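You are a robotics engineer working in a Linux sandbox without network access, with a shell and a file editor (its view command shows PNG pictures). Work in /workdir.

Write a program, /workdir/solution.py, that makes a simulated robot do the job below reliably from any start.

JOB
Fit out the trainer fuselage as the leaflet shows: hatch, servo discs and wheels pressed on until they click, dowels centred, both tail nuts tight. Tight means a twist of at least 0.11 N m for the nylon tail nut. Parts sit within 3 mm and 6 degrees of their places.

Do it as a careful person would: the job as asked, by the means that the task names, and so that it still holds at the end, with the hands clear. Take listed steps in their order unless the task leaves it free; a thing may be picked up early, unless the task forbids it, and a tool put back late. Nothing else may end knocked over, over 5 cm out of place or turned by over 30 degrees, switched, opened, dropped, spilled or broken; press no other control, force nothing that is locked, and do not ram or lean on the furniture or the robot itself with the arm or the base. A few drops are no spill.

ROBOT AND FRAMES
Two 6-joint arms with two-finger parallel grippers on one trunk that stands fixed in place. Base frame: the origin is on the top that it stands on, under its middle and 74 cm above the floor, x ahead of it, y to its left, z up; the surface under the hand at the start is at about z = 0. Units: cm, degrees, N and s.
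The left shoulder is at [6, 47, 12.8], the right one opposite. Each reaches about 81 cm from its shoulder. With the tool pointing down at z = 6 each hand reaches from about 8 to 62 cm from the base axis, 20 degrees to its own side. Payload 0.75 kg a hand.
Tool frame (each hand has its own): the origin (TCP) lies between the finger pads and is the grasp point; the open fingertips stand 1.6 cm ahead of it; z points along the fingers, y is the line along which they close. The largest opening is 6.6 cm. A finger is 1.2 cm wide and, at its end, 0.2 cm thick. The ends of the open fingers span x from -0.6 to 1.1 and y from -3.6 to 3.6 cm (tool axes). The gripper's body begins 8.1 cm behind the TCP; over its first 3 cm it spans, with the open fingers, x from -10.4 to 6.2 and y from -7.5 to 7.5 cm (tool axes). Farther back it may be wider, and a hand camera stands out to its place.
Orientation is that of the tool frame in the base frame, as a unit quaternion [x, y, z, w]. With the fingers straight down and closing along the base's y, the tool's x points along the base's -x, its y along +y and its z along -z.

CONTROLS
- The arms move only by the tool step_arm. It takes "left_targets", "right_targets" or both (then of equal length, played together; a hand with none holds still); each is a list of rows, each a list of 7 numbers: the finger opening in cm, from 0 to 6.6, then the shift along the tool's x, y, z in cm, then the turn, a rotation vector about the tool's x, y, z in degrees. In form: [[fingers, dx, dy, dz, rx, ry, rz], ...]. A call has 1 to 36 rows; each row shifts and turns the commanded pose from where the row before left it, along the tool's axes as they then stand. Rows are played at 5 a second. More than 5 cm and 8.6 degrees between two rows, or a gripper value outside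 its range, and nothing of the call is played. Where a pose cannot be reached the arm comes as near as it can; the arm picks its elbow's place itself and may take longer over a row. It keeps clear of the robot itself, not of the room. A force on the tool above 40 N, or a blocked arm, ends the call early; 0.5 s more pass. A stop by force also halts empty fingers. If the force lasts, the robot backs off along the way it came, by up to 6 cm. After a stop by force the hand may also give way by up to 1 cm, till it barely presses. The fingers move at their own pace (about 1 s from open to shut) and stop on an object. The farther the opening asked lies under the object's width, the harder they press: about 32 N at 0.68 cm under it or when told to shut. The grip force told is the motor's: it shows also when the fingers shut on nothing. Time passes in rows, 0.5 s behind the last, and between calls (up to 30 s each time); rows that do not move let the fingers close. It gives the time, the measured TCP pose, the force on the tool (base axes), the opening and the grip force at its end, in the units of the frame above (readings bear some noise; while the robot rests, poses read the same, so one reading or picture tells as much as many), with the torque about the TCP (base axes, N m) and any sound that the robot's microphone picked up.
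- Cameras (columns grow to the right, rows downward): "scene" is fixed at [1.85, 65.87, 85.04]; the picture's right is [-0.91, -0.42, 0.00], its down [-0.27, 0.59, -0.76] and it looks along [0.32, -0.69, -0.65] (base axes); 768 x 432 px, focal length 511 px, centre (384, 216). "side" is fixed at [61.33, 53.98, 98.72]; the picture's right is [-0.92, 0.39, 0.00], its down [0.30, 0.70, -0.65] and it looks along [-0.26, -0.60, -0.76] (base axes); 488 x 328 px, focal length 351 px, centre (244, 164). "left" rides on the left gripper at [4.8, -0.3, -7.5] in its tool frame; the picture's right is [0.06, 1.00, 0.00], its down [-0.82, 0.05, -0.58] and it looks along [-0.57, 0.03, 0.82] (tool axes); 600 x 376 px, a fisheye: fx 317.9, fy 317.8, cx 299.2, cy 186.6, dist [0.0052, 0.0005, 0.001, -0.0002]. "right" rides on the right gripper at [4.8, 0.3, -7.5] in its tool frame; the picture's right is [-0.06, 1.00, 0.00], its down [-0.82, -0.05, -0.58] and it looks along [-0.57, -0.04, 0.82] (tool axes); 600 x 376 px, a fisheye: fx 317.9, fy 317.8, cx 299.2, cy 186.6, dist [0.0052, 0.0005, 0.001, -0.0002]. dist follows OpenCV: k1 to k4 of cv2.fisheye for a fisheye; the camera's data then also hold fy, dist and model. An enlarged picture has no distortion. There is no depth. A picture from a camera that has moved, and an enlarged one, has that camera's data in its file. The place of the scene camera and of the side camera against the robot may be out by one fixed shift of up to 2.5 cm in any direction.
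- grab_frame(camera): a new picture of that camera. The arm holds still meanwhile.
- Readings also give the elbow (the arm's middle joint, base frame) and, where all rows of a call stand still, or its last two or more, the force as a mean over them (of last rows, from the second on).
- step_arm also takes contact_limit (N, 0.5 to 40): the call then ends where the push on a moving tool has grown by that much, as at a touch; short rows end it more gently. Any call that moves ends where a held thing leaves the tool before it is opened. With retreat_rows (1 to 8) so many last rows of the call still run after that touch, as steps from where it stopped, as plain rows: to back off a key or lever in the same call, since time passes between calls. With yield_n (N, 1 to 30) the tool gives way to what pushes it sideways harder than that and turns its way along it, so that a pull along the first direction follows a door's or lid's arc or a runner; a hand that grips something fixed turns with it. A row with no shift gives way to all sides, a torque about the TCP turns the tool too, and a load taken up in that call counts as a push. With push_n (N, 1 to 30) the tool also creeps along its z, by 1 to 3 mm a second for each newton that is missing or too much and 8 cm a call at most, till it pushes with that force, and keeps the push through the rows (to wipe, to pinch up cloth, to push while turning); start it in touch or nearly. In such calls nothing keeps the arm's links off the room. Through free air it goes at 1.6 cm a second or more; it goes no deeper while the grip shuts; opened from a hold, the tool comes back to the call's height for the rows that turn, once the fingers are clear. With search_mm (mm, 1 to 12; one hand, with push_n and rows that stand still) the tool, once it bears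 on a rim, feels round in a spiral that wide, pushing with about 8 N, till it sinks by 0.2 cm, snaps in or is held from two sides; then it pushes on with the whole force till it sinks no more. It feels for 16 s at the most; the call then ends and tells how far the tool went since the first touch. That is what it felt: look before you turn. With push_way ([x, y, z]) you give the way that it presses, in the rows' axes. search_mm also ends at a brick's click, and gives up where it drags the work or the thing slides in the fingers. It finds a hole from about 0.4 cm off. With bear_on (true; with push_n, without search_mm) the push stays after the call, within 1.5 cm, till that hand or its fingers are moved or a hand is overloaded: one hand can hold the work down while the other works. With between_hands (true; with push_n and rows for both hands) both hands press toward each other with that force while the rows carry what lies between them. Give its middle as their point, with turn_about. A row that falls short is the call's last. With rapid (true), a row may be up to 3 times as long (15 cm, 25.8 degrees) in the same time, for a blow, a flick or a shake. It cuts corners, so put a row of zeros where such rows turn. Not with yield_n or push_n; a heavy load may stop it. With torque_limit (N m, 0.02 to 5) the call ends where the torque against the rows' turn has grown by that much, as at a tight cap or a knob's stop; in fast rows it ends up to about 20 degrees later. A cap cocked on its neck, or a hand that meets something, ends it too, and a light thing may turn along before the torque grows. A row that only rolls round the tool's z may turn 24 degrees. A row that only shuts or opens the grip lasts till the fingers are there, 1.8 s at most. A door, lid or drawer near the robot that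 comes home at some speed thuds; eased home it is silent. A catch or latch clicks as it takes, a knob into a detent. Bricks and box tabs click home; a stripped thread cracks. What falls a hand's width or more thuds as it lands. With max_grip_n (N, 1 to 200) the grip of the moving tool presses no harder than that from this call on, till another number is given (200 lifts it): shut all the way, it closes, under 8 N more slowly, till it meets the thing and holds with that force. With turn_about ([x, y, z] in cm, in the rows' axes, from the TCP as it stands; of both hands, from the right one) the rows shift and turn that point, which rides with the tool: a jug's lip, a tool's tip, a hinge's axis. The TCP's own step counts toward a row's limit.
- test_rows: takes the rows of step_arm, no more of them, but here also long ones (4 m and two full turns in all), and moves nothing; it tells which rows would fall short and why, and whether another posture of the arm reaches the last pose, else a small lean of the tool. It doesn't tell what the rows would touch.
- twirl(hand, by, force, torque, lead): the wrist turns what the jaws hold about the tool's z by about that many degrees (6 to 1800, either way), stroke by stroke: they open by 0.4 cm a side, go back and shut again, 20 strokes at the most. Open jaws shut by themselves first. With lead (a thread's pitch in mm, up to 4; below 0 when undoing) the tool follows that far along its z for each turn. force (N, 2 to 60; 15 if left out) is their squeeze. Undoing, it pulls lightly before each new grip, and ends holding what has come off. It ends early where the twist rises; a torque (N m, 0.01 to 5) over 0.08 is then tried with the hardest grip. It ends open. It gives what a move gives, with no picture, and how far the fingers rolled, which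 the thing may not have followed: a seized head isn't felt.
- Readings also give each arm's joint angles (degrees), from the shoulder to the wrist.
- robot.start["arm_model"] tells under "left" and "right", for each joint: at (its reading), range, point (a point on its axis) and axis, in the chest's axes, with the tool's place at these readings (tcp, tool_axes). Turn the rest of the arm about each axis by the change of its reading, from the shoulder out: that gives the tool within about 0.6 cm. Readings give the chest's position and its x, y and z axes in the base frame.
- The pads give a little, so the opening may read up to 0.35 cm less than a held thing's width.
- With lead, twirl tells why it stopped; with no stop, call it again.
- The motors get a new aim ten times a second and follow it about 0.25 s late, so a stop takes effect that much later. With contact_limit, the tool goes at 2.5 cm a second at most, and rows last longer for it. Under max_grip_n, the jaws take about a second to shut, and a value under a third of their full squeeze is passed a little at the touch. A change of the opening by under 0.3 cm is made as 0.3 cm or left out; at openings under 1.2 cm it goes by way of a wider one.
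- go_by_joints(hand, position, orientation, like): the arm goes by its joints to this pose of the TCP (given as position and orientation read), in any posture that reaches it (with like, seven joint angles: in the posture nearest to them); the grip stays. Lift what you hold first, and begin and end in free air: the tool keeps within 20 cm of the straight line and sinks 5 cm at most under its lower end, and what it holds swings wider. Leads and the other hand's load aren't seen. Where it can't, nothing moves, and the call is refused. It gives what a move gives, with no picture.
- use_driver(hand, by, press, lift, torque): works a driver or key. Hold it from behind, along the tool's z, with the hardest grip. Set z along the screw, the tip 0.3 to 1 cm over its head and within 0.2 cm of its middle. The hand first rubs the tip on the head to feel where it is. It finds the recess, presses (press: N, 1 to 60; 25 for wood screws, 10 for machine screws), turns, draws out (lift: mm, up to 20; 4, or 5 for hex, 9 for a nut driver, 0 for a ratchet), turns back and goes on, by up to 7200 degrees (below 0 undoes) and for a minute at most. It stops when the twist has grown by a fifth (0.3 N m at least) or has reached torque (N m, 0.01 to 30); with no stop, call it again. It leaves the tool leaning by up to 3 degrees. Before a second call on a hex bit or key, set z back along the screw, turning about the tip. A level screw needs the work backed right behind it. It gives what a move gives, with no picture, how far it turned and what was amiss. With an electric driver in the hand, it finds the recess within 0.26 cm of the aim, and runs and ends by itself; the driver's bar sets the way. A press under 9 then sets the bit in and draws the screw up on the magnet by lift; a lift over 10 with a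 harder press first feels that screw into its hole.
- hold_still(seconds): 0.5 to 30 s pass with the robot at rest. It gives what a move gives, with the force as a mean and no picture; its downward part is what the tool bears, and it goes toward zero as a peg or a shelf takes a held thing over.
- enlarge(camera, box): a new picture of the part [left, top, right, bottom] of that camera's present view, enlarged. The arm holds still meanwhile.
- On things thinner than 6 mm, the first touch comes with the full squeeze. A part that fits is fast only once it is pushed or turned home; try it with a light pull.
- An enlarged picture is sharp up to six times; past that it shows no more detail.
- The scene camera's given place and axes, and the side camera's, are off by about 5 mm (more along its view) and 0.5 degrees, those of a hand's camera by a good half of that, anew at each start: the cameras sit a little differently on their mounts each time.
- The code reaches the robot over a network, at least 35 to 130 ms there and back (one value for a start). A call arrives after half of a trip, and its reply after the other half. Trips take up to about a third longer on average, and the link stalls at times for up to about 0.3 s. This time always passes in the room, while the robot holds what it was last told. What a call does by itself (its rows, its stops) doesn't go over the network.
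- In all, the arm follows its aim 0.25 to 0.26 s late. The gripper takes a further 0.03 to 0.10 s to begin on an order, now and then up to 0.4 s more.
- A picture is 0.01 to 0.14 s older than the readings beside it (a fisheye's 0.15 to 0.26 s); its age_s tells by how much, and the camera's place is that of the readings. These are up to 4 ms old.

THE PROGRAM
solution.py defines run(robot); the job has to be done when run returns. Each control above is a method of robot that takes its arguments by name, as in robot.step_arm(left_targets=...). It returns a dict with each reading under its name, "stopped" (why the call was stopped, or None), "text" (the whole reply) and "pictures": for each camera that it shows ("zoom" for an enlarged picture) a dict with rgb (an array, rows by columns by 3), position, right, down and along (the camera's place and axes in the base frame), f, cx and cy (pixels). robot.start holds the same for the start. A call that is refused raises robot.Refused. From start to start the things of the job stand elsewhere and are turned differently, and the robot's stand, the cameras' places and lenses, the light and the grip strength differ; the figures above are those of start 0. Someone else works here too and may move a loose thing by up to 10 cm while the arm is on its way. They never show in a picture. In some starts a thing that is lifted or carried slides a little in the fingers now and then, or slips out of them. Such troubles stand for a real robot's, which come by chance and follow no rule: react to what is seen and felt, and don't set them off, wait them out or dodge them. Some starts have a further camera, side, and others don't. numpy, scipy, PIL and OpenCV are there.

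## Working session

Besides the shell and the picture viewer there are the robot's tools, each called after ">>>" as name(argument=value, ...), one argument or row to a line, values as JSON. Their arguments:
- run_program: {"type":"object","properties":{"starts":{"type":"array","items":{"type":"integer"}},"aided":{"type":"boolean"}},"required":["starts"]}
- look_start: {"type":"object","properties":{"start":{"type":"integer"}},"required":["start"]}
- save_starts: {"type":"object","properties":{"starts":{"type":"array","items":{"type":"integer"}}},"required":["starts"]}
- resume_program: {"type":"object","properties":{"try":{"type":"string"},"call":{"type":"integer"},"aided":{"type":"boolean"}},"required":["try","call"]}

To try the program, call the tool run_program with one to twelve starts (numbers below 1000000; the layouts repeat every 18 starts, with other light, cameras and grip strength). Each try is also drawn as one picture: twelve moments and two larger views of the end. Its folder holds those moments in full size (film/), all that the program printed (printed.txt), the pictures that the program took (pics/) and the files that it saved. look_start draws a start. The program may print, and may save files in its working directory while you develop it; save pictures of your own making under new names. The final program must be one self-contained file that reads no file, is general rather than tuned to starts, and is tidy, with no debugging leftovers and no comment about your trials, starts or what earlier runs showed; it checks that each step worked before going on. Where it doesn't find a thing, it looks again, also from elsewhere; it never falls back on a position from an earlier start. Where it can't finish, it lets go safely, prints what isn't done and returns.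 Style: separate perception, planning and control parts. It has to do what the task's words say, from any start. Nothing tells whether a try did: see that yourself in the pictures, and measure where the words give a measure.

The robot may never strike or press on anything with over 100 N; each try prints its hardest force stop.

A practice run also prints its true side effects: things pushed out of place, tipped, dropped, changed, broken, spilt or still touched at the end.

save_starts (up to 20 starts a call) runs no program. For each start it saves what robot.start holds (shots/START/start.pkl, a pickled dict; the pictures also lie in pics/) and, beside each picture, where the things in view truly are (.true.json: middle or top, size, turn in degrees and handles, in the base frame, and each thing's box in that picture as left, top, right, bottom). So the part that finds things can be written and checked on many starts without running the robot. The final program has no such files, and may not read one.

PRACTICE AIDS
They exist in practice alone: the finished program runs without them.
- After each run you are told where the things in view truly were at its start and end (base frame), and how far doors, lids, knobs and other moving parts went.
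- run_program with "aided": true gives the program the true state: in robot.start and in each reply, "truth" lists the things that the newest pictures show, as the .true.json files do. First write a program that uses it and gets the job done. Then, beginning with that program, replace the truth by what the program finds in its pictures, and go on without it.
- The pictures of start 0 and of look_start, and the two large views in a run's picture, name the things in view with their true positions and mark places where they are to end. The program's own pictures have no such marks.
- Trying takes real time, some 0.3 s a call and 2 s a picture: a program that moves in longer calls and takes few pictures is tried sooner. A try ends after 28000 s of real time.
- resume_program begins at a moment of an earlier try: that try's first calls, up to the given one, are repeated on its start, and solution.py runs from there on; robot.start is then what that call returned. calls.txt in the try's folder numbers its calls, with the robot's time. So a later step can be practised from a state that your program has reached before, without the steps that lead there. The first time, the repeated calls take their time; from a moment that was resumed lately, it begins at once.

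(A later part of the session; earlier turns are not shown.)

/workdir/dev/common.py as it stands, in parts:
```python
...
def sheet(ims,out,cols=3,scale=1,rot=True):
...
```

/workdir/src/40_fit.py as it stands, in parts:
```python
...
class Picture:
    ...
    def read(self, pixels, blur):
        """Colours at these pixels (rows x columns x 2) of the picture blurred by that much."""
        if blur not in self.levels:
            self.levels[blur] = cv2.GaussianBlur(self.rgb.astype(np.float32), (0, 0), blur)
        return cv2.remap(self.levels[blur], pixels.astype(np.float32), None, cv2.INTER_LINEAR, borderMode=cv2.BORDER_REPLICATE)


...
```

>>> run_program(
  starts=[0,1,2,3,4,5,6,7,8],
)

```text
start 0: the program ran to its end; ended at 20 s after 17 calls; force stops 0; side effects: none; picture: runs/013_start0/film.png
truly, at the start (base frame, cm): fuel tank middle [38.7, 19.0, 1.9], turned -83.0 degrees; receiver pack middle [27.3, -24.6, 1.4], turned -107.0 degrees; radio receiver middle [31.6, -19.0, 0.9], turned -101.0 degrees; tray servo middle [21.3, -30.7, 2.1], turned -113.0 degrees; tray servo middle [24.6, -38.7, 2.1], turned -91.0 degrees; tray servo middle [32.5, -47.5, 2.1], turned -87.0 degrees; wing dowel middle [29.9, -6.2, 1.9], turned -95.0 degrees; wing dowel middle [29.6, -9.4, 1.9], turned -95.0 degrees; tailplane middle [25.3, -65.3, 2.1], turned -100.0 degrees; tail fin middle [61.1, 17.4, 5.6], turned -122.0 degrees; tank hatch middle [30.8, 5.4, 1.1], turned -84.0 degrees; servo disc middle [29.3, -33.5, 0.5], turned -83.0 degrees; servo disc middle [34.6, -33.6, 0.5], turned -89.0 degrees; servo disc middle [30.9, -39.3, 0.5], turned -101.0 degrees; nylon tail nut middle [33.5, -54.9, 0.6], turned -64.0 degrees; nylon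 tail nut middle [19.2, -47.1, 0.6], turned -58.0 degrees
truly, at the end (base frame, cm): fuel tank middle [38.7, 19.0, 1.9], turned -83.0 degrees; receiver pack middle [27.3, -24.6, 1.4], turned -107.0 degrees; radio receiver middle [31.6, -19.0, 0.9], turned -101.0 degrees; tray servo middle [21.3, -30.7, 2.1], turned -113.0 degrees; tray servo middle [24.6, -38.7, 2.1], turned -91.0 degrees; tray servo middle [32.5, -47.5, 2.1], turned -87.0 degrees; wing dowel middle [29.9, -6.2, 1.9], turned -95.0 degrees; wing dowel middle [29.6, -9.4, 1.9], turned -95.0 degrees; tailplane middle [25.3, -65.3, 2.1], turned -100.0 degrees; tail fin middle [61.1, 17.4, 5.6], turned -122.0 degrees; tank hatch middle [30.8, 5.4, 1.1], turned -84.0 degrees; servo disc middle [29.3, -33.5, 0.5], turned -83.0 degrees; servo disc middle [34.6, -33.6, 0.5], turned -89.0 degrees; servo disc middle [30.9, -39.3, 0.5], turned -101.0 degrees; nylon tail nut middle [33.5, -54.9, 0.6], turned -64.0 degrees; nylon tail nut middle [19.2, -47.1, 0.6], turned -58.0 degrees

start 1: the program ran to its end; ended at 20 s after 17 calls; force stops 0; side effects: none; picture: runs/013_start1/film.png
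truly, at the start (base frame, cm): fuel tank middle [25.5, 26.7, 1.9], turned -122.0 degrees; receiver pack middle [18.5, -21.0, 1.4], turned -85.0 degrees; radio receiver middle [25.7, -14.0, 0.9], turned -60.0 degrees; tray servo middle [17.4, -25.6, 2.1], turned -89.0 degrees; tray servo middle [17.3, -31.3, 2.1], turned -109.0 degrees; tray servo middle [32.3, -46.6, 2.1], turned -75.0 degrees; wing dowel middle [26.5, -3.6, 1.9], turned -77.0 degrees; wing dowel middle [27.2, -6.8, 1.9], turned -77.0 degrees; tailplane middle [24.1, -63.4, 2.1], turned -84.0 degrees; tail fin middle [57.0, 17.5, 5.6], turned -86.0 degrees; tank hatch middle [22.3, 12.1, 1.1], turned -99.0 degrees; servo disc middle [23.7, -25.6, 0.5], turned -88.0 degrees; servo disc middle [28.6, -30.9, 0.5], turned -103.0 degrees; servo disc middle [28.3, -36.7, 0.5], turned -122.0 degrees; nylon tail nut middle [20.4, -42.1, 0.6], turned -71.0 degrees; nylon tail nut middle [18.0, -53.1, 0.6], turned -68.0 degrees
truly, at the end (base frame, cm): fuel tank middle [25.5, 26.7, 1.9], turned -122.0 degrees; receiver pack middle [18.5, -21.0, 1.4], turned -85.0 degrees; radio receiver middle [25.7, -14.0, 0.9], turned -60.0 degrees; tray servo middle [17.4, -25.6, 2.1], turned -89.0 degrees; tray servo middle [17.3, -31.3, 2.1], turned -109.0 degrees; tray servo middle [32.3, -46.6, 2.1], turned -75.0 degrees; wing dowel middle [26.5, -3.6, 1.9], turned -77.0 degrees; wing dowel middle [27.2, -6.8, 1.9], turned -77.0 degrees; tailplane middle [24.1, -63.4, 2.1], turned -84.0 degrees; tail fin middle [57.0, 17.5, 5.6], turned -86.0 degrees; tank hatch middle [22.3, 12.1, 1.1], turned -99.0 degrees; servo disc middle [23.7, -25.6, 0.5], turned -88.0 degrees; servo disc middle [28.6, -30.9, 0.5],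 turned -103.0 degrees; servo disc middle [28.3, -36.7, 0.5], turned -122.0 degrees; nylon tail nut middle [20.4, -42.1, 0.6], turned -71.0 degrees; nylon tail nut middle [18.0, -53.1, 0.6], turned -68.0 degrees

start 2: the program ran to its end; ended at 21 s after 17 calls; force stops 0; side effects: none; picture: runs/013_start2/film.png
truly, at the start (base frame, cm): fuel tank middle [33.4, 33.2, 1.9], turned -94.0 degrees; receiver pack middle [21.8, -8.0, 1.4], turned -72.0 degrees; radio receiver middle [29.2, -11.6, 0.9], turned -88.0 degrees; tray servo middle [21.1, -15.1, 2.1], turned -91.0 degrees; tray servo middle [26.7, -32.4, 2.1], turned -85.0 degrees; tray servo middle [21.8, -19.6, 2.1], turned -68.0 degrees; wing dowel middle [24.8, 5.2, 1.9], turned -111.0 degrees; wing dowel middle [23.6, 2.2, 1.9], turned -111.0 degrees; tailplane middle [33.6, -52.2, 2.1], turned -93.0 degrees; tail fin middle [49.5, 24.4, 5.6], turned -80.0 degrees; tank hatch middle [19.3, 16.2, 1.1], turned -106.0 degrees; servo disc middle [30.0, -16.5, 0.5], turned -72.0 degrees; servo disc middle [29.3, -20.9, 0.5], turned -91.0 degrees; servo disc middle [33.7, -31.0, 0.5], turned -97.0 degrees; nylon tail nut middle [15.6, -21.7, 0.6], turned -109.0 degrees; nylon tail nut middle [12.3, -26.0, 0.6], turned -55.0 degrees
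truly, at the end (base frame, cm): fuel tank middle [33.4, 33.2, 1.9], turned -94.0 degrees; receiver pack middle [21.8, -8.0, 1.4], turned -72.0 degrees; radio receiver middle [29.2, -11.6, 0.9], turned -88.0 degrees; tray servo middle [21.1, -15.1, 2.1], turned -91.0 degrees; tray servo middle [26.7, -32.4, 2.1], turned -85.0 degrees; tray servo middle [21.8, -19.6, 2.1], turned -68.0 degrees; wing dowel middle [24.8, 5.2, 1.9], turned -111.0 degrees; wing dowel middle [23.6, 2.2, 1.9], turned -111.0 degrees; tailplane middle [33.6, -52.2, 2.1], turned -93.0 degrees; tail fin middle [49.5, 24.4, 5.6], turned -80.0 degrees; tank hatch middle [19.3, 16.2, 1.1], turned -106.0 degrees; servo disc middle [30.0, -16.5, 0.5], turned -72.0 degrees; servo disc middle [29.3, -20.9, 0.5], turned -91.0 degrees; servo disc middle [33.7, -31.0, 0.5], turned -97.0 degrees; nylon tail nut middle [15.6, -21.7, 0.6], turned -109.0 degrees; nylon tail nut middle [12.3, -26.0, 0.6], turned -55.0 degrees

start 3: the program ran to its end; ended at 22 s after 17 calls; force stops 0; side effects: none; picture: runs/013_start3/film.png
truly, at the start (base frame, cm): fuel tank middle [21.5, 33.7, 1.9], turned -82.0 degrees; receiver pack middle [22.4, -8.5, 1.4], turned -89.0 degrees; radio receiver middle [29.1, -11.8, 0.9], turned -85.0 degrees; tray servo middle [15.3, -11.1, 2.1], turned -92.0 degrees; tray servo middle [19.1, -23.2, 2.1], turned -103.0 degrees; tray servo middle [21.7, -18.5, 2.1], turned -90.0 degrees; wing dowel middle [22.6, 2.3, 1.9], turned -86.0 degrees; wing dowel middle [22.9, -0.9, 1.9], turned -86.0 degrees; tailplane middle [46.7, -48.3, 2.1], turned -86.0 degrees; tail fin middle [38.2, 37.1, 5.6], turned -56.0 degrees; tank hatch middle [27.6, 16.2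, 1.1], turned -91.0 degrees; servo disc middle [21.9, -13.0, 0.5], turned -96.0 degrees; servo disc middle [28.9, -17.7, 0.5], turned -86.0 degrees; servo disc middle [28.6, -29.7, 0.5], turned -107.0 degrees; nylon tail nut middle [8.7, -23.3, 0.6], turned -93.0 degrees; nylon tail nut middle [14.5, -37.9, 0.6], turned -118.0 degrees
truly, at the end (base frame, cm): fuel tank middle [21.5, 33.7, 1.9], turned -82.0 degrees; receiver pack middle [22.4, -8.5, 1.4], turned -89.0 degrees; radio receiver middle [29.1, -11.8, 0.9], turned -85.0 degrees; tray servo middle [15.3, -11.1, 2.1], turned -92.0 degrees; tray servo middle [19.1, -23.2, 2.1], turned -103.0 degrees; tray servo middle [21.7, -18.5, 2.1], turned -90.0 degrees; wing dowel middle [22.6, 2.3, 1.9], turned -86.0 degrees; wing dowel middle [22.9, -0.9, 1.9], turned -86.0 degrees; tailplane middle [46.7, -48.3, 2.1], turned -86.0 degrees; tail fin middle [38.2, 37.1, 5.6], turned -56.0 degrees; tank hatch middle [27.6, 16.2, 1.1], turned -91.0 degrees; servo disc middle [21.9, -13.0, 0.5], turned -96.0 degrees; servo disc middle [28.9, -17.7, 0.5], turned -86.0 degrees; servo disc middle [28.6, -29.7, 0.5], turned -107.0 degrees; nylon tail nut middle [8.7, -23.3, 0.6], turned -93.0 degrees; nylon tail nut middle [14.5, -37.9, 0.6], turned -118.0 degrees

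start 4: the program ran to its end; ended at 20 s after 17 calls; force stops 0; side effects: none; picture: runs/013_start4/film.png
truly, at the start (base frame, cm): fuel tank middle [36.5, 19.7, 1.9], turned -116.0 degrees; receiver pack middle [26.5, -25.9, 1.4], turned -78.0 degrees; radio receiver middle [33.8, -26.2, 0.9], turned -117.0 degrees; tray servo middle [20.4, -30.7, 2.1], turned -92.0 degrees; tray servo middle [24.5, -38.1, 2.1], turned -82.0 degrees; tray servo middle [25.4, -44.4, 2.1], turned -77.0 degrees; wing dowel middle [32.8, -11.0, 1.9], turned -94.0 degrees; wing dowel middle [32.5, -14.2, 1.9], turned -94.0 degrees; tailplane middle [26.7, -62.8, 2.1], turned -97.0 degrees; tail fin middle [61.1, 8.6, 5.6], turned -111.0 degrees; tank hatch middle [19.9, -6.6, 1.1], turned -95.0 degrees; servo disc middle [34.3, -32.0, 0.5], turned -74.0 degrees; servo disc middle [28.3, -30.8, 0.5], turned -93.0 degrees; servo disc middle [34.3, -42.5, 0.5], turned -113.0 degrees; nylon tail nut middle [33.9, -51.9, 0.6], turned -122.0 degrees; nylon tail nut middle [25.7, -54.9, 0.6], turned -96.0 degrees
truly, at the end (base frame, cm): fuel tank middle [36.5, 19.7, 1.9], turned -116.0 degrees; receiver pack middle [26.5, -25.9, 1.4], turned -78.0 degrees; radio receiver middle [33.8, -26.2, 0.9], turned -117.0 degrees; tray servo middle [20.4, -30.7, 2.1], turned -92.0 degrees; tray servo middle [24.5, -38.1, 2.1], turned -82.0 degrees; tray servo middle [25.4, -44.4, 2.1], turned -77.0 degrees; wing dowel middle [32.8, -11.0, 1.9], turned -94.0 degrees; wing dowel middle [32.5, -14.2, 1.9], turned -94.0 degrees; tailplane middle [26.7, -62.8, 2.1], turned -97.0 degrees; tail fin middle [61.1, 8.6, 5.6], turned -111.0 degrees; tank hatch middle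 [19.9, -6.6, 1.1], turned -95.0 degrees; servo disc middle [34.3, -32.0, 0.5], turned -74.0 degrees; servo disc middle [28.3, -30.8, 0.5], turned -93.0 degrees; servo disc middle [34.3, -42.5, 0.5], turned -113.0 degrees; nylon tail nut middle [33.9, -51.9, 0.6], turned -122.0 degrees; nylon tail nut middle [25.7, -54.9, 0.6], turned -96.0 degrees

start 5: the program ran to its end; ended at 20 s after 17 calls; force stops 0; side effects: none; picture: runs/013_start5/film.png
truly, at the start (base frame, cm): fuel tank middle [33.4, 28.2, 1.9], turned -104.0 degrees; receiver pack middle [23.6, -14.4, 1.4], turned -74.0 degrees; radio receiver middle [32.0, -6.6, 0.9], turned -90.0 degrees; tray servo middle [26.2, -22.4, 2.1], turned -62.0 degrees; tray servo middle [25.2, -28.9, 2.1], turned -89.0 degrees; tray servo middle [34.9, -39.5, 2.1], turned -116.0 degrees; wing dowel middle [32.4, 0.5, 1.9], turned -90.0 degrees; wing dowel middle [32.5, -2.7, 1.9], turned -90.0 degrees; tailplane middle [28.6, -52.2, 2.1], turned -88.0 degrees; tail fin middle [57.8, 25.6, 5.6], turned -93.0 degrees; tank hatch middle [31.0, 12.9, 1.1], turned -103.0 degrees; servo disc middle [32.7, -19.7, 0.5], turned -78.0 degrees; servo disc middle [34.8, -24.4, 0.5], turned -100.0 degrees; servo disc middle [33.1, -34.3, 0.5], turned -89.0 degrees; nylon tail nut middle [18.8, -34.2, 0.6], turned -85.0 degrees; nylon tail nut middle [22.9, -37.5, 0.6], turned -80.0 degrees
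truly, at the end (base frame, cm): fuel tank middle [33.4, 28.2, 1.9], turned -104.0 degrees; receiver pack middle [23.6, -14.4, 1.4], turned -74.0 degrees; radio receiver middle [32.0, -6.6, 0.9], turned -90.0 degrees; tray servo middle [26.2, -22.4, 2.1], turned -62.0 degrees; tray servo middle [25.2, -28.9, 2.1], turned -89.0 degrees; tray servo middle [34.9, -39.5, 2.1], turned -116.0 degrees; wing dowel middle [32.4, 0.5, 1.9], turned -90.0 degrees; wing dowel middle [32.5, -2.7, 1.9], turned -90.0 degrees; tailplane middle [28.6, -52.2, 2.1], turned -88.0 degrees; tail fin middle [57.8, 25.6, 5.6], turned -93.0 degrees; tank hatch middle [31.0, 12.9, 1.1], turned -103.0 degrees; servo disc middle [32.7, -19.7, 0.5], turned -78.0 degrees; servo disc middle [34.8, -24.4, 0.5], turned -100.0 degrees; servo disc middle [33.1, -34.3, 0.5], turned -89.0 degrees; nylon tail nut middle [18.8, -34.2, 0.6], turned -85.0 degrees; nylon tail nut middle [22.9, -37.5, 0.6], turned -80.0 degrees

start 6: the program ran to its end; ended at 21 s after 17 calls; force stops 0; side effects: none; picture: runs/013_start6/film.png
truly, at the start (base frame, cm): fuel tank middle [32.0, 37.6, 1.9], turned -78.0 degrees; receiver pack middle [17.4, -8.9, 1.4], turned -101.0 degrees; radio receiver middle [27.6, -7.3, 0.9], turned -89.0 degrees; tray servo middle [17.9, -14.4, 2.1], turned -104.0 degrees; tray servo middle [21.2, -22.6, 2.1], turned -60.0 degrees; tray servo middle [32.6, -36.6, 2.1], turned -114.0 degrees; wing dowel middle [24.4, 3.7, 1.9], turned -111.0 degrees; wing dowel middle [23.3, 0.7, 1.9], turned -111.0 degrees; tailplane middle [33.8, -53.5, 2.1], turned -96.0 degrees; tail fin middle [53.6, 25.9, 5.6], turned -53.0 degrees; tank hatch middle [20.4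, 15.3, 1.1], turned -107.0 degrees; servo disc middle [27.0, -14.3, 0.5], turned -83.0 degrees; servo disc middle [28.9, -22.4, 0.5], turned -95.0 degrees; servo disc middle [28.3, -27.5, 0.5], turned -74.0 degrees; nylon tail nut middle [21.8, -32.2, 0.6], turned -119.0 degrees; nylon tail nut middle [25.7, -42.2, 0.6], turned -99.0 degrees
truly, at the end (base frame, cm): fuel tank middle [32.0, 37.6, 1.9], turned -78.0 degrees; receiver pack middle [17.4, -8.9, 1.4], turned -101.0 degrees; radio receiver middle [27.6, -7.3, 0.9], turned -89.0 degrees; tray servo middle [17.9, -14.4, 2.1], turned -104.0 degrees; tray servo middle [21.2, -22.6, 2.1], turned -60.0 degrees; tray servo middle [32.6, -36.6, 2.1], turned -114.0 degrees; wing dowel middle [24.4, 3.7, 1.9], turned -111.0 degrees; wing dowel middle [23.3, 0.7, 1.9], turned -111.0 degrees; tailplane middle [33.8, -53.5, 2.1], turned -96.0 degrees; tail fin middle [53.6, 25.9, 5.6], turned -53.0 degrees; tank hatch middle [20.4, 15.3, 1.1], turned -107.0 degrees; servo disc middle [27.0, -14.3, 0.5], turned -83.0 degrees; servo disc middle [28.9, -22.4, 0.5], turned -95.0 degrees; servo disc middle [28.3, -27.5, 0.5], turned -74.0 degrees; nylon tail nut middle [21.8, -32.2, 0.6], turned -119.0 degrees; nylon tail nut middle [25.7, -42.2, 0.6], turned -99.0 degrees

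start 7: the program ran to its end; ended at 20 s after 17 calls; force stops 0; side effects: none; picture: runs/013_start7/film.png
truly, at the start (base frame, cm): fuel tank middle [32.1, 28.3, 1.9], turned -109.0 degrees; receiver pack middle [20.7, -13.3, 1.4], turned -118.0 degrees; radio receiver middle [28.6, -15.2, 0.9], turned -88.0 degrees; tray servo middle [18.6, -22.6, 2.1], turned -99.0 degrees; tray servo middle [17.9, -27.1, 2.1], turned -90.0 degrees; tray servo middle [27.6, -39.4, 2.1], turned -87.0 degrees; wing dowel middle [25.6, -2.3, 1.9], turned -99.0 degrees; wing dowel middle [25.1, -5.5, 1.9], turned -99.0 degrees; tailplane middle [41.1, -54.2, 2.1], turned -111.0 degrees; tail fin middle [51.9, 17.9, 5.6], turned -76.0 degrees; tank hatch middle [26.4, 8.6, 1.1], turned -104.0 degrees; servo disc middle [30.4, -22.0, 0.5], turned -95.0 degrees; servo disc middle [24.7, -26.0, 0.5], turned -99.0 degrees; servo disc middle [23.3, -33.7, 0.5], turned -86.0 degrees; nylon tail nut middle [16.2, -32.6, 0.6], turned -115.0 degrees; nylon tail nut middle [22.0, -44.0, 0.6], turned -122.0 degrees
truly, at the end (base frame, cm): fuel tank middle [32.1, 28.3, 1.9], turned -109.0 degrees; receiver pack middle [20.7, -13.3, 1.4], turned -118.0 degrees; radio receiver middle [28.6, -15.2, 0.9], turned -88.0 degrees; tray servo middle [18.6, -22.6, 2.1], turned -99.0 degrees; tray servo middle [17.9, -27.1, 2.1], turned -90.0 degrees; tray servo middle [27.6, -39.4, 2.1], turned -87.0 degrees; wing dowel middle [25.6, -2.3, 1.9], turned -99.0 degrees; wing dowel middle [25.1, -5.5, 1.9], turned -99.0 degrees; tailplane middle [41.1, -54.2, 2.1], turned -111.0 degrees; tail fin middle [51.9, 17.9, 5.6], turned -76.0 degrees; tank hatch middle [26.4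, 8.6, 1.1], turned -104.0 degrees; servo disc middle [30.4, -22.0, 0.5], turned -95.0 degrees; servo disc middle [24.7, -26.0, 0.5], turned -99.0 degrees; servo disc middle [23.3, -33.7, 0.5], turned -86.0 degrees; nylon tail nut middle [16.2, -32.6, 0.6], turned -115.0 degrees; nylon tail nut middle [22.0, -44.0, 0.6], turned -122.0 degrees

start 8: the program ran to its end; ended at 21 s after 17 calls; force stops 0; side effects: none; picture: runs/013_start8/film.png
truly, at the start (base frame, cm): fuel tank middle [31.2, 38.2, 1.9], turned -79.0 degrees; receiver pack middle [16.7, -8.1, 1.4], turned -97.0 degrees; radio receiver middle [25.3, -10.5, 0.9], turned -75.0 degrees; tray servo middle [20.1, -16.6, 2.1], turned -115.0 degrees; tray servo middle [16.5, -22.5, 2.1], turned -87.0 degrees; tray servo middle [27.4, -36.6, 2.1], turned -67.0 degrees; wing dowel middle [24.1, 2.6, 1.9], turned -82.0 degrees; wing dowel middle [24.5, -0.6, 1.9], turned -82.0 degrees; tailplane middle [30.9, -51.8, 2.1], turned -96.0 degrees; tail fin middle [43.4, 37.6, 5.6], turned -93.0 degrees; tank hatch middle [27.9, 15.3, 1.1], turned -104.0 degrees; servo disc middle [27.7, -17.2, 0.5], turned -97.0 degrees; servo disc middle [25.3, -22.2, 0.5], turned -60.0 degrees; servo disc middle [26.9, -27.8, 0.5], turned -99.0 degrees; nylon tail nut middle [29.7, -41.5, 0.6], turned -60.0 degrees; nylon tail nut middle [7.4, -26.2, 0.6], turned -83.0 degrees
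truly, at the end (base frame, cm): fuel tank middle [31.2, 38.2, 1.9], turned -79.0 degrees; receiver pack middle [16.7, -8.1, 1.4], turned -97.0 degrees; radio receiver middle [25.3, -10.5, 0.9], turned -75.0 degrees; tray servo middle [20.1, -16.6, 2.1], turned -115.0 degrees; tray servo middle [16.5, -22.5, 2.1], turned -87.0 degrees; tray servo middle [27.4, -36.6, 2.1], turned -67.0 degrees; wing dowel middle [24.1, 2.6, 1.9], turned -82.0 degrees; wing dowel middle [24.5, -0.6, 1.9], turned -82.0 degrees; tailplane middle [30.9, -51.8, 2.1], turned -96.0 degrees; tail fin middle [43.4, 37.6, 5.6], turned -93.0 degrees; tank hatch middle [27.9, 15.3, 1.1], turned -104.0 degrees; servo disc middle [27.7, -17.2, 0.5], turned -97.0 degrees; servo disc middle [25.3, -22.2, 0.5], turned -60.0 degrees; servo disc middle [26.9, -27.8, 0.5], turned -99.0 degrees; nylon tail nut middle [29.7, -41.5, 0.6], turned -60.0 degrees; nylon tail nut middle [7.4, -26.2, 0.6], turned -83.0 degrees
```

>>> run_program(
  starts=[9,10,11,12,13,14,15,16,17],
)

```text
start 9: the program ran to its end; ended at 20 s after 17 calls; force stops 0; side effects: none; picture: runs/014_start9/film.png
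truly, at the start (base frame, cm): fuel tank middle [33.4, 32.6, 1.9], turned -105.0 degrees; receiver pack middle [23.1, -16.3, 1.4], turned -91.0 degrees; radio receiver middle [33.6, -11.6, 0.9], turned -92.0 degrees; tray servo middle [23.4, -22.0, 2.1], turned -56.0 degrees; tray servo middle [22.9, -27.6, 2.1], turned -76.0 degrees; tray servo middle [36.0, -38.6, 2.1], turned -112.0 degrees; wing dowel middle [30.5, -1.0, 1.9], turned -58.0 degrees; wing dowel middle [32.2, -3.8, 1.9], turned -58.0 degrees; tailplane middle [48.4, -57.5, 2.1], turned -90.0 degrees; tail fin middle [59.7, 30.1, 5.6], turned -111.0 degrees; tank hatch middle [16.4, 3.2, 1.1], turned -73.0 degrees; servo disc middle [31.0, -17.1, 0.5], turned -75.0 degrees; servo disc middle [32.7, -23.3, 0.5], turned -116.0 degrees; servo disc middle [35.3, -28.7, 0.5], turned -85.0 degrees; nylon tail nut middle [16.9, -36.3, 0.6], turned -66.0 degrees; nylon tail nut middle [32.9, -47.7, 0.6], turned -57.0 degrees
truly, at the end (base frame, cm): fuel tank middle [33.4, 32.6, 1.9], turned -105.0 degrees; receiver pack middle [23.1, -16.3, 1.4], turned -91.0 degrees; radio receiver middle [33.6, -11.6, 0.9], turned -92.0 degrees; tray servo middle [23.4, -22.0, 2.1], turned -56.0 degrees; tray servo middle [22.9, -27.6, 2.1], turned -76.0 degrees; tray servo middle [36.0, -38.6, 2.1], turned -112.0 degrees; wing dowel middle [30.5, -1.0, 1.9], turned -58.0 degrees; wing dowel middle [32.2, -3.8, 1.9], turned -58.0 degrees; tailplane middle [48.4, -57.5, 2.1], turned -90.0 degrees; tail fin middle [59.7, 30.1, 5.6], turned -111.0 degrees; tank hatch middle [16.4, 3.2, 1.1], turned -73.0 degrees; servo disc middle [31.0, -17.1, 0.5], turned -75.0 degrees; servo disc middle [32.7, -23.3, 0.5], turned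 -116.0 degrees; servo disc middle [35.3, -28.7, 0.5], turned -85.0 degrees; nylon tail nut middle [16.9, -36.3, 0.6], turned -66.0 degrees; nylon tail nut middle [32.9, -47.7, 0.6], turned -57.0 degrees

start 10: the program ran to its end; ended at 20 s after 17 calls; force stops 0; side effects: none; picture: runs/014_start10/film.png
truly, at the start (base frame, cm): fuel tank middle [32.1, 26.6, 1.9], turned -93.0 degrees; receiver pack middle [25.4, -16.3, 1.4], turned -86.0 degrees; radio receiver middle [34.1, -13.4, 0.9], turned -77.0 degrees; tray servo middle [27.8, -22.0, 2.1], turned -99.0 degrees; tray servo middle [20.5, -23.0, 2.1], turned -57.0 degrees; tray servo middle [26.1, -32.1, 2.1], turned -87.0 degrees; wing dowel middle [28.7, 0.6, 1.9], turned -66.0 degrees; wing dowel middle [30.0, -2.4, 1.9], turned -66.0 degrees; tailplane middle [47.3, -52.2, 2.1], turned -96.0 degrees; tail fin middle [44.0, 24.2, 5.6], turned -115.0 degrees; tank hatch middle [29.4, 12.8, 1.1], turned -99.0 degrees; servo disc middle [35.3, -21.9, 0.5], turned -85.0 degrees; servo disc middle [33.8, -27.6, 0.5], turned -73.0 degrees; servo disc middle [34.2, -38.2, 0.5], turned -104.0 degrees; nylon tail nut middle [24.8, -37.5, 0.6], turned -99.0 degrees; nylon tail nut middle [20.4, -45.7, 0.6], turned -69.0 degrees
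truly, at the end (base frame, cm): fuel tank middle [32.1, 26.6, 1.9], turned -93.0 degrees; receiver pack middle [25.4, -16.3, 1.4], turned -86.0 degrees; radio receiver middle [34.1, -13.4, 0.9], turned -77.0 degrees; tray servo middle [27.8, -22.0, 2.1], turned -99.0 degrees; tray servo middle [20.5, -23.0, 2.1], turned -57.0 degrees; tray servo middle [26.1, -32.1, 2.1], turned -87.0 degrees; wing dowel middle [28.7, 0.6, 1.9], turned -66.0 degrees; wing dowel middle [30.0, -2.4, 1.9], turned -66.0 degrees; tailplane middle [47.3, -52.2, 2.1], turned -96.0 degrees; tail fin middle [44.0, 24.2, 5.6], turned -115.0 degrees; tank hatch middle [29.4, 12.8, 1.1], turned -99.0 degrees; servo disc middle [35.3, -21.9, 0.5], turned -85.0 degrees; servo disc middle [33.8, -27.6, 0.5], turned -73.0 degrees; servo disc middle [34.2, -38.2, 0.5], turned -104.0 degrees; nylon tail nut middle [24.8, -37.5, 0.6], turned -99.0 degrees; nylon tail nut middle [20.4, -45.7, 0.6], turned -69.0 degrees

start 11: the program ran to its end; ended at 20 s after 17 calls; force stops 0; side effects: none; picture: runs/014_start11/film.png
truly, at the start (base frame, cm): fuel tank middle [39.0, 22.7, 1.9], turned -89.0 degrees; receiver pack middle [21.3, -16.3, 1.4], turned -87.0 degrees; radio receiver middle [33.4, -10.7, 0.9], turned -75.0 degrees; tray servo middle [21.2, -22.2, 2.1], turned -92.0 degrees; tray servo middle [20.8, -28.2, 2.1], turned -94.0 degrees; tray servo middle [21.7, -34.1, 2.1], turned -72.0 degrees; wing dowel middle [27.7, -2.6, 1.9], turned -83.0 degrees; wing dowel middle [28.1, -5.8, 1.9], turned -83.0 degrees; tailplane middle [41.2, -48.6, 2.1], turned -114.0 degrees; tail fin middle [54.2, 22.3, 5.6], turned -88.0 degrees; tank hatch middle [19.1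, 12.0, 1.1], turned -77.0 degrees; servo disc middle [29.0, -17.5, 0.5], turned -111.0 degrees; servo disc middle [28.3, -25.8, 0.5], turned -104.0 degrees; servo disc middle [27.5, -31.6, 0.5], turned -104.0 degrees; nylon tail nut middle [35.2, -30.9, 0.6], turned -113.0 degrees; nylon tail nut middle [19.4, -41.2, 0.6], turned -58.0 degrees
truly, at the end (base frame, cm): fuel tank middle [39.0, 22.7, 1.9], turned -89.0 degrees; receiver pack middle [21.3, -16.3, 1.4], turned -87.0 degrees; radio receiver middle [33.4, -10.7, 0.9], turned -75.0 degrees; tray servo middle [21.2, -22.2, 2.1], turned -92.0 degrees; tray servo middle [20.8, -28.2, 2.1], turned -94.0 degrees; tray servo middle [21.7, -34.1, 2.1], turned -72.0 degrees; wing dowel middle [27.7, -2.6, 1.9], turned -83.0 degrees; wing dowel middle [28.1, -5.8, 1.9], turned -83.0 degrees; tailplane middle [41.2, -48.6, 2.1], turned -114.0 degrees; tail fin middle [54.2, 22.3, 5.6], turned -88.0 degrees; tank hatch middle [19.1, 12.0, 1.1], turned -77.0 degrees; servo disc middle [29.0, -17.5, 0.5], turned -111.0 degrees; servo disc middle [28.3, -25.8, 0.5], turned -104.0 degrees; servo disc middle [27.5, -31.6, 0.5], turned -104.0 degrees; nylon tail nut middle [35.2, -30.9, 0.6], turned -113.0 degrees; nylon tail nut middle [19.4, -41.2, 0.6], turned -58.0 degrees

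start 12: the program crashed; ended at 0 s after 1 calls; force stops 0; side effects: none; picture: runs/014_start12/film.png
truly, at the start (base frame, cm): fuel tank middle [34.3, 29.7, 1.9], turned -101.0 degrees; receiver pack middle [25.4, -14.2, 1.4], turned -89.0 degrees; radio receiver middle [33.0, -16.0, 0.9], turned -74.0 degrees; tray servo middle [24.6, -19.6, 2.1], turned -100.0 degrees; tray servo middle [26.0, -25.7, 2.1], turned -68.0 degrees; tray servo middle [35.2, -40.7, 2.1], turned -55.0 degrees; wing dowel middle [30.1, 2.4, 1.9], turned -77.0 degrees; wing dowel middle [30.8, -0.7, 1.9], turned -77.0 degrees; tailplane middle [45.8, -49.9, 2.1], turned -93.0 degrees; tail fin middle [55.1, 26.8, 5.6], turned -91.0 degrees; tank hatch middle [17.1, 4.7, 1.1], turned -92.0 degrees; servo disc middle [34.5, -22.5, 0.5], turned -88.0 degrees; servo disc middle [33.5, -27.1, 0.5], turned -90.0 degrees; servo disc middle [26.6, -31.9, 0.5], turned -77.0 degrees; nylon tail nut middle [24.0, -38.5, 0.6], turned -99.0 degrees; nylon tail nut middle [21.8, -48.3, 0.6], turned -80.0 degrees
truly, at the end (base frame, cm): fuel tank middle [34.3, 29.7, 1.9], turned -101.0 degrees; receiver pack middle [25.4, -14.2, 1.4], turned -89.0 degrees; radio receiver middle [33.0, -16.0, 0.9], turned -74.0 degrees; tray servo middle [24.6, -19.6, 2.1], turned -100.0 degrees; tray servo middle [26.0, -25.7, 2.1], turned -68.0 degrees; tray servo middle [35.2, -40.7, 2.1], turned -55.0 degrees; wing dowel middle [30.1, 2.4, 1.9], turned -77.0 degrees; wing dowel middle [30.8, -0.7, 1.9], turned -77.0 degrees; tailplane middle [45.8, -49.9, 2.1], turned -93.0 degrees; tail fin middle [55.1, 26.8, 5.6], turned -91.0 degrees; tank hatch middle [17.1, 4.7, 1.1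], turned -92.0 degrees; servo disc middle [34.5, -22.5, 0.5], turned -88.0 degrees; servo disc middle [33.5, -27.1, 0.5], turned -90.0 degrees; servo disc middle [26.6, -31.9, 0.5], turned -77.0 degrees; nylon tail nut middle [24.0, -38.5, 0.6], turned -99.0 degrees; nylon tail nut middle [21.8, -48.3, 0.6], turned -80.0 degrees
Traceback (most recent call last):
  File "solution.py", line 550, in run
    h.go(at(h,*v))
    ~~~~^^^^^^^^^^
  File "solution.py", line 538, in go
    def go(s,T,**kw): return s.play(s.line(T)+[T],**kw)
                             ~~~~~~^^^^^^^^^^^^^^^^^^^^
  File "solution.py", line 532, in play
    s.last=r=s.r.step_arm(**{s.h+'_targets':rows[:36]},**kw); rows=rows[36:]
             ~~~~~~~~~~~~^^^^^^^^^^^^^^^^^^^^^^^^^^^^^^^^^^^
Refused: 6.61 is not a number from 0 to 6.6

start 13: the program ran to its end; ended at 20 s after 17 calls; force stops 0; side effects: none; picture: runs/014_start13/film.png
truly, at the start (base frame, cm): fuel tank middle [28.9, 31.2, 1.9], turned -95.0 degrees; receiver pack middle [20.7, -8.5, 1.4], turned -95.0 degrees; radio receiver middle [28.3, -7.8, 0.9], turned -73.0 degrees; tray servo middle [22.7, -14.8, 2.1], turned -85.0 degrees; tray servo middle [17.2, -24.2, 2.1], turned -90.0 degrees; tray servo middle [14.2, -17.3, 2.1], turned -93.0 degrees; wing dowel middle [26.7, 5.4, 1.9], turned -110.0 degrees; wing dowel middle [25.6, 2.4, 1.9], turned -110.0 degrees; tailplane middle [41.3, -49.9, 2.1], turned -122.0 degrees; tail fin middle [55.0, 29.5, 5.6], turned -86.0 degrees; tank hatch middle [12.7, 7.8, 1.1], turned -103.0 degrees; servo disc middle [29.9, -16.5, 0.5], turned -80.0 degrees; servo disc middle [26.1, -23.1, 0.5], turned -64.0 degrees; servo disc middle [28.9, -30.7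, 0.5], turned -83.0 degrees; nylon tail nut middle [23.8, -36.2, 0.6], turned -73.0 degrees; nylon tail nut middle [15.2, -27.8, 0.6], turned -71.0 degrees
truly, at the end (base frame, cm): fuel tank middle [28.9, 31.2, 1.9], turned -95.0 degrees; receiver pack middle [20.7, -8.5, 1.4], turned -95.0 degrees; radio receiver middle [28.3, -7.8, 0.9], turned -73.0 degrees; tray servo middle [22.7, -14.8, 2.1], turned -85.0 degrees; tray servo middle [17.2, -24.2, 2.1], turned -90.0 degrees; tray servo middle [14.2, -17.3, 2.1], turned -93.0 degrees; wing dowel middle [26.7, 5.4, 1.9], turned -110.0 degrees; wing dowel middle [25.6, 2.4, 1.9], turned -110.0 degrees; tailplane middle [41.3, -49.9, 2.1], turned -122.0 degrees; tail fin middle [55.0, 29.5, 5.6], turned -86.0 degrees; tank hatch middle [12.7, 7.8, 1.1], turned -103.0 degrees; servo disc middle [29.9, -16.5, 0.5], turned -80.0 degrees; servo disc middle [26.1, -23.1, 0.5], turned -64.0 degrees; servo disc middle [28.9, -30.7, 0.5], turned -83.0 degrees; nylon tail nut middle [23.8, -36.2, 0.6], turned -73.0 degrees; nylon tail nut middle [15.2, -27.8, 0.6], turned -71.0 degrees

start 14: the program ran to its end; ended at 20 s after 17 calls; force stops 0; side effects: none; picture: runs/014_start14/film.png
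truly, at the start (base frame, cm): fuel tank middle [36.5, 34.2, 1.9], turned -117.0 degrees; receiver pack middle [23.9, -8.7, 1.4], turned -74.0 degrees; radio receiver middle [32.0, -7.2, 0.9], turned -115.0 degrees; tray servo middle [22.9, -17.7, 2.1], turned -87.0 degrees; tray servo middle [33.1, -32.2, 2.1], turned -101.0 degrees; tray servo middle [23.2, -24.7, 2.1], turned -50.0 degrees; wing dowel middle [31.7, 3.0, 1.9], turned -77.0 degrees; wing dowel middle [32.4, -0.2, 1.9], turned -77.0 degrees; tailplane middle [45.2, -51.7, 2.1], turned -105.0 degrees; tail fin middle [55.9, 25.9, 5.6], turned -83.0 degrees; tank hatch middle [14.0, 7.6, 1.1], turned -97.0 degrees; servo disc middle [32.9, -15.0, 0.5], turned -74.0 degrees; servo disc middle [32.3, -22.0, 0.5], turned -74.0 degrees; servo disc middle [34.1, -27.4, 0.5], turned -91.0 degrees; nylon tail nut middle [32.7, -41.9, 0.6], turned -62.0 degrees; nylon tail nut middle [18.4, -33.0, 0.6], turned -62.0 degrees
truly, at the end (base frame, cm): fuel tank middle [36.5, 34.2, 1.9], turned -117.0 degrees; receiver pack middle [23.9, -8.7, 1.4], turned -74.0 degrees; radio receiver middle [32.0, -7.2, 0.9], turned -115.0 degrees; tray servo middle [22.9, -17.7, 2.1], turned -87.0 degrees; tray servo middle [33.1, -32.2, 2.1], turned -101.0 degrees; tray servo middle [23.2, -24.7, 2.1], turned -50.0 degrees; wing dowel middle [31.7, 3.0, 1.9], turned -77.0 degrees; wing dowel middle [32.4, -0.2, 1.9], turned -77.0 degrees; tailplane middle [45.2, -51.7, 2.1], turned -105.0 degrees; tail fin middle [55.9, 25.9, 5.6], turned -83.0 degrees; tank hatch middle [14.0, 7.6, 1.1], turned -97.0 degrees; servo disc middle [32.9, -15.0, 0.5], turned -74.0 degrees; servo disc middle [32.3, -22.0, 0.5], turned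 -74.0 degrees; servo disc middle [34.1, -27.4, 0.5], turned -91.0 degrees; nylon tail nut middle [32.7, -41.9, 0.6], turned -62.0 degrees; nylon tail nut middle [18.4, -33.0, 0.6], turned -62.0 degrees

start 15: the program crashed; ended at 0 s after 1 calls; force stops 0; side effects: none; picture: runs/014_start15/film.png
truly, at the start (base frame, cm): fuel tank middle [30.1, 28.6, 1.9], turned -99.0 degrees; receiver pack middle [21.4, -13.8, 1.4], turned -76.0 degrees; radio receiver middle [32.5, -11.8, 0.9], turned -65.0 degrees; tray servo middle [22.1, -18.9, 2.1], turned -85.0 degrees; tray servo middle [19.4, -24.8, 2.1], turned -81.0 degrees; tray servo middle [35.4, -38.1, 2.1], turned -113.0 degrees; wing dowel middle [30.5, 2.4, 1.9], turned -111.0 degrees; wing dowel middle [29.4, -0.5, 1.9], turned -111.0 degrees; tailplane middle [46.6, -52.1, 2.1], turned -60.0 degrees; tail fin middle [61.0, 23.8, 5.6], turned -84.0 degrees; tank hatch middle [24.9, 14.0, 1.1], turned -83.0 degrees; servo disc middle [31.8, -20.8, 0.5], turned -103.0 degrees; servo disc middle [32.6, -27.1, 0.5], turned -97.0 degrees; servo disc middle [25.7, -32.2, 0.5], turned -86.0 degrees; nylon tail nut middle [28.6, -36.6, 0.6], turned -80.0 degrees; nylon tail nut middle [25.4, -42.0, 0.6], turned -93.0 degrees
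truly, at the end (base frame, cm): fuel tank middle [30.1, 28.6, 1.9], turned -99.0 degrees; receiver pack middle [21.4, -13.8, 1.4], turned -76.0 degrees; radio receiver middle [32.5, -11.8, 0.9], turned -65.0 degrees; tray servo middle [22.1, -18.9, 2.1], turned -85.0 degrees; tray servo middle [19.4, -24.8, 2.1], turned -81.0 degrees; tray servo middle [35.4, -38.1, 2.1], turned -113.0 degrees; wing dowel middle [30.5, 2.4, 1.9], turned -111.0 degrees; wing dowel middle [29.4, -0.5, 1.9], turned -111.0 degrees; tailplane middle [46.6, -52.1, 2.1], turned -60.0 degrees; tail fin middle [61.0, 23.8, 5.6], turned -84.0 degrees; tank hatch middle [24.9, 14.0, 1.1], turned -83.0 degrees; servo disc middle [31.8, -20.8, 0.5], turned -103.0 degrees; servo disc middle [32.6, -27.1, 0.5], turned -97.0 degrees; servo disc middle [25.7, -32.2, 0.5], turned -86.0 degrees; nylon tail nut middle [28.6, -36.6, 0.6], turned -80.0 degrees; nylon tail nut middle [25.4, -42.0, 0.6], turned -93.0 degrees
Traceback (most recent call last):
  File "solution.py", line 550, in run
    h.go(at(h,*v))
    ~~~~^^^^^^^^^^
  File "solution.py", line 538, in go
    def go(s,T,**kw): return s.play(s.line(T)+[T],**kw)
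                             ~~~~~~^^^^^^^^^^^^^^^^^^^^
  File "solution.py", line 532, in play
    s.last=r=s.r.step_arm(**{s.h+'_targets':rows[:36]},**kw); rows=rows[36:]
             ~~~~~~~~~~~~^^^^^^^^^^^^^^^^^^^^^^^^^^^^^^^^^^^
Refused: 6.61 is not a number from 0 to 6.6

start 16: the program ran to its end; ended at 21 s after 17 calls; force stops 0; side effects: none; picture: runs/014_start16/film.png
truly, at the start (base frame, cm): fuel tank middle [30.4, 32.7, 1.9], turned -99.0 degrees; receiver pack middle [16.0, -9.1, 1.4], turned -81.0 degrees; radio receiver middle [27.9, -11.2, 0.9], turned -88.0 degrees; tray servo middle [21.6, -15.5, 2.1], turned -91.0 degrees; tray servo middle [13.1, -18.1, 2.1], turned -72.0 degrees; tray servo middle [17.8, -25.4, 2.1], turned -86.0 degrees; wing dowel middle [21.5, 3.3, 1.9], turned -120.0 degrees; wing dowel middle [19.9, 0.6, 1.9], turned -120.0 degrees; tailplane middle [46.0, -47.1, 2.1], turned -79.0 degrees; tail fin middle [47.7, 30.5, 5.6], turned -69.0 degrees; tank hatch middle [23.6, 16.2, 1.1], turned -86.0 degrees; servo disc middle [28.7, -6.9, 0.5], turned -90.0 degrees; servo disc middle [23.4, -19.8, 0.5], turned -102.0 degrees; servo disc middle [26.9, -27.4, 0.5], turned -103.0 degrees; nylon tail nut middle [28.5, -37.2, 0.6], turned -69.0 degrees; nylon tail nut middle [23.1, -37.3, 0.6], turned -125.0 degrees
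truly, at the end (base frame, cm): fuel tank middle [30.4, 32.7, 1.9], turned -99.0 degrees; receiver pack middle [16.0, -9.1, 1.4], turned -81.0 degrees; radio receiver middle [27.9, -11.2, 0.9], turned -88.0 degrees; tray servo middle [21.6, -15.5, 2.1], turned -91.0 degrees; tray servo middle [13.1, -18.1, 2.1], turned -72.0 degrees; tray servo middle [17.8, -25.4, 2.1], turned -86.0 degrees; wing dowel middle [21.5, 3.3, 1.9], turned -120.0 degrees; wing dowel middle [19.9, 0.6, 1.9], turned -120.0 degrees; tailplane middle [46.0, -47.1, 2.1], turned -79.0 degrees; tail fin middle [47.7, 30.5, 5.6], turned -69.0 degrees; tank hatch middle [23.6, 16.2, 1.1], turned -86.0 degrees; servo disc middle [28.7, -6.9, 0.5], turned -90.0 degrees; servo disc middle [23.4, -19.8, 0.5], turned -102.0 degrees; servo disc middle [26.9, -27.4, 0.5], turned -103.0 degrees; nylon tail nut middle [28.5, -37.2, 0.6], turned -69.0 degrees; nylon tail nut middle [23.1, -37.3, 0.6], turned -125.0 degrees

start 17: the program ran to its end; ended at 21 s after 17 calls; force stops 0; side effects: none; picture: runs/014_start17/film.png
truly, at the start (base frame, cm): fuel tank middle [35.6, 25.6, 1.9], turned -85.0 degrees; receiver pack middle [24.8, -15.0, 1.4], turned -83.0 degrees; radio receiver middle [33.8, -9.1, 0.9], turned -91.0 degrees; tray servo middle [23.5, -21.4, 2.1], turned -90.0 degrees; tray servo middle [26.2, -26.1, 2.1], turned -67.0 degrees; tray servo middle [15.4, -23.9, 2.1], turned -75.0 degrees; wing dowel middle [26.5, -0.7, 1.9], turned -96.0 degrees; wing dowel middle [26.1, -3.8, 1.9], turned -96.0 degrees; tailplane middle [46.4, -51.3, 2.1], turned -111.0 degrees; tail fin middle [57.8, 21.6, 5.6], turned -69.0 degrees; tank hatch middle [22.6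, 12.3, 1.1], turned -89.0 degrees; servo disc middle [34.8, -19.8, 0.5], turned -92.0 degrees; servo disc middle [34.2, -25.3, 0.5], turned -114.0 degrees; servo disc middle [24.3, -31.1, 0.5], turned -106.0 degrees; nylon tail nut middle [30.2, -46.5, 0.6], turned -70.0 degrees; nylon tail nut middle [24.6, -37.9, 0.6], turned -91.0 degrees
truly, at the end (base frame, cm): fuel tank middle [35.6, 25.6, 1.9], turned -85.0 degrees; receiver pack middle [24.8, -15.0, 1.4], turned -83.0 degrees; radio receiver middle [33.8, -9.1, 0.9], turned -91.0 degrees; tray servo middle [23.5, -21.4, 2.1], turned -90.0 degrees; tray servo middle [26.2, -26.1, 2.1], turned -67.0 degrees; tray servo middle [15.4, -23.9, 2.1], turned -75.0 degrees; wing dowel middle [26.5, -0.7, 1.9], turned -96.0 degrees; wing dowel middle [26.1, -3.8, 1.9], turned -96.0 degrees; tailplane middle [46.4, -51.3, 2.1], turned -111.0 degrees; tail fin middle [57.8, 21.6, 5.6], turned -69.0 degrees; tank hatch middle [22.6, 12.3, 1.1], turned -89.0 degrees; servo disc middle [34.8, -19.8, 0.5], turned -92.0 degrees; servo disc middle [34.2, -25.3, 0.5], turned -114.0 degrees; servo disc middle [24.3, -31.1, 0.5], turned -106.0 degrees; nylon tail nut middle [30.2, -46.5, 0.6], turned -70.0 degrees; nylon tail nut middle [24.6, -37.9, 0.6], turned -91.0 degrees
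```

```bash
cd /workdir; ls runs | tail -20; cat > /tmp/t.py <<'E'
exec(open('/workdir/dev/common.py').read())
ims=[]
for n in (1,5,9,10,14,16):
    L=pickle.load(open(glob.glob(f'runs/01[34]_start{n}/log.pkl')[0],'rb')); ims+=[l['pic']['rgb'] for l in L]
sheet(ims,'v/a.png',8,.41)
E
python /tmp/t.py
```

```text
011_start0
012_start3
013_start0
013_start1
013_start2
013_start3
013_start4
013_start5
013_start6
013_start7
013_start8
014_start10
014_start11
014_start12
014_start13
014_start14
014_start15
014_start16
014_start17
014_start9
```

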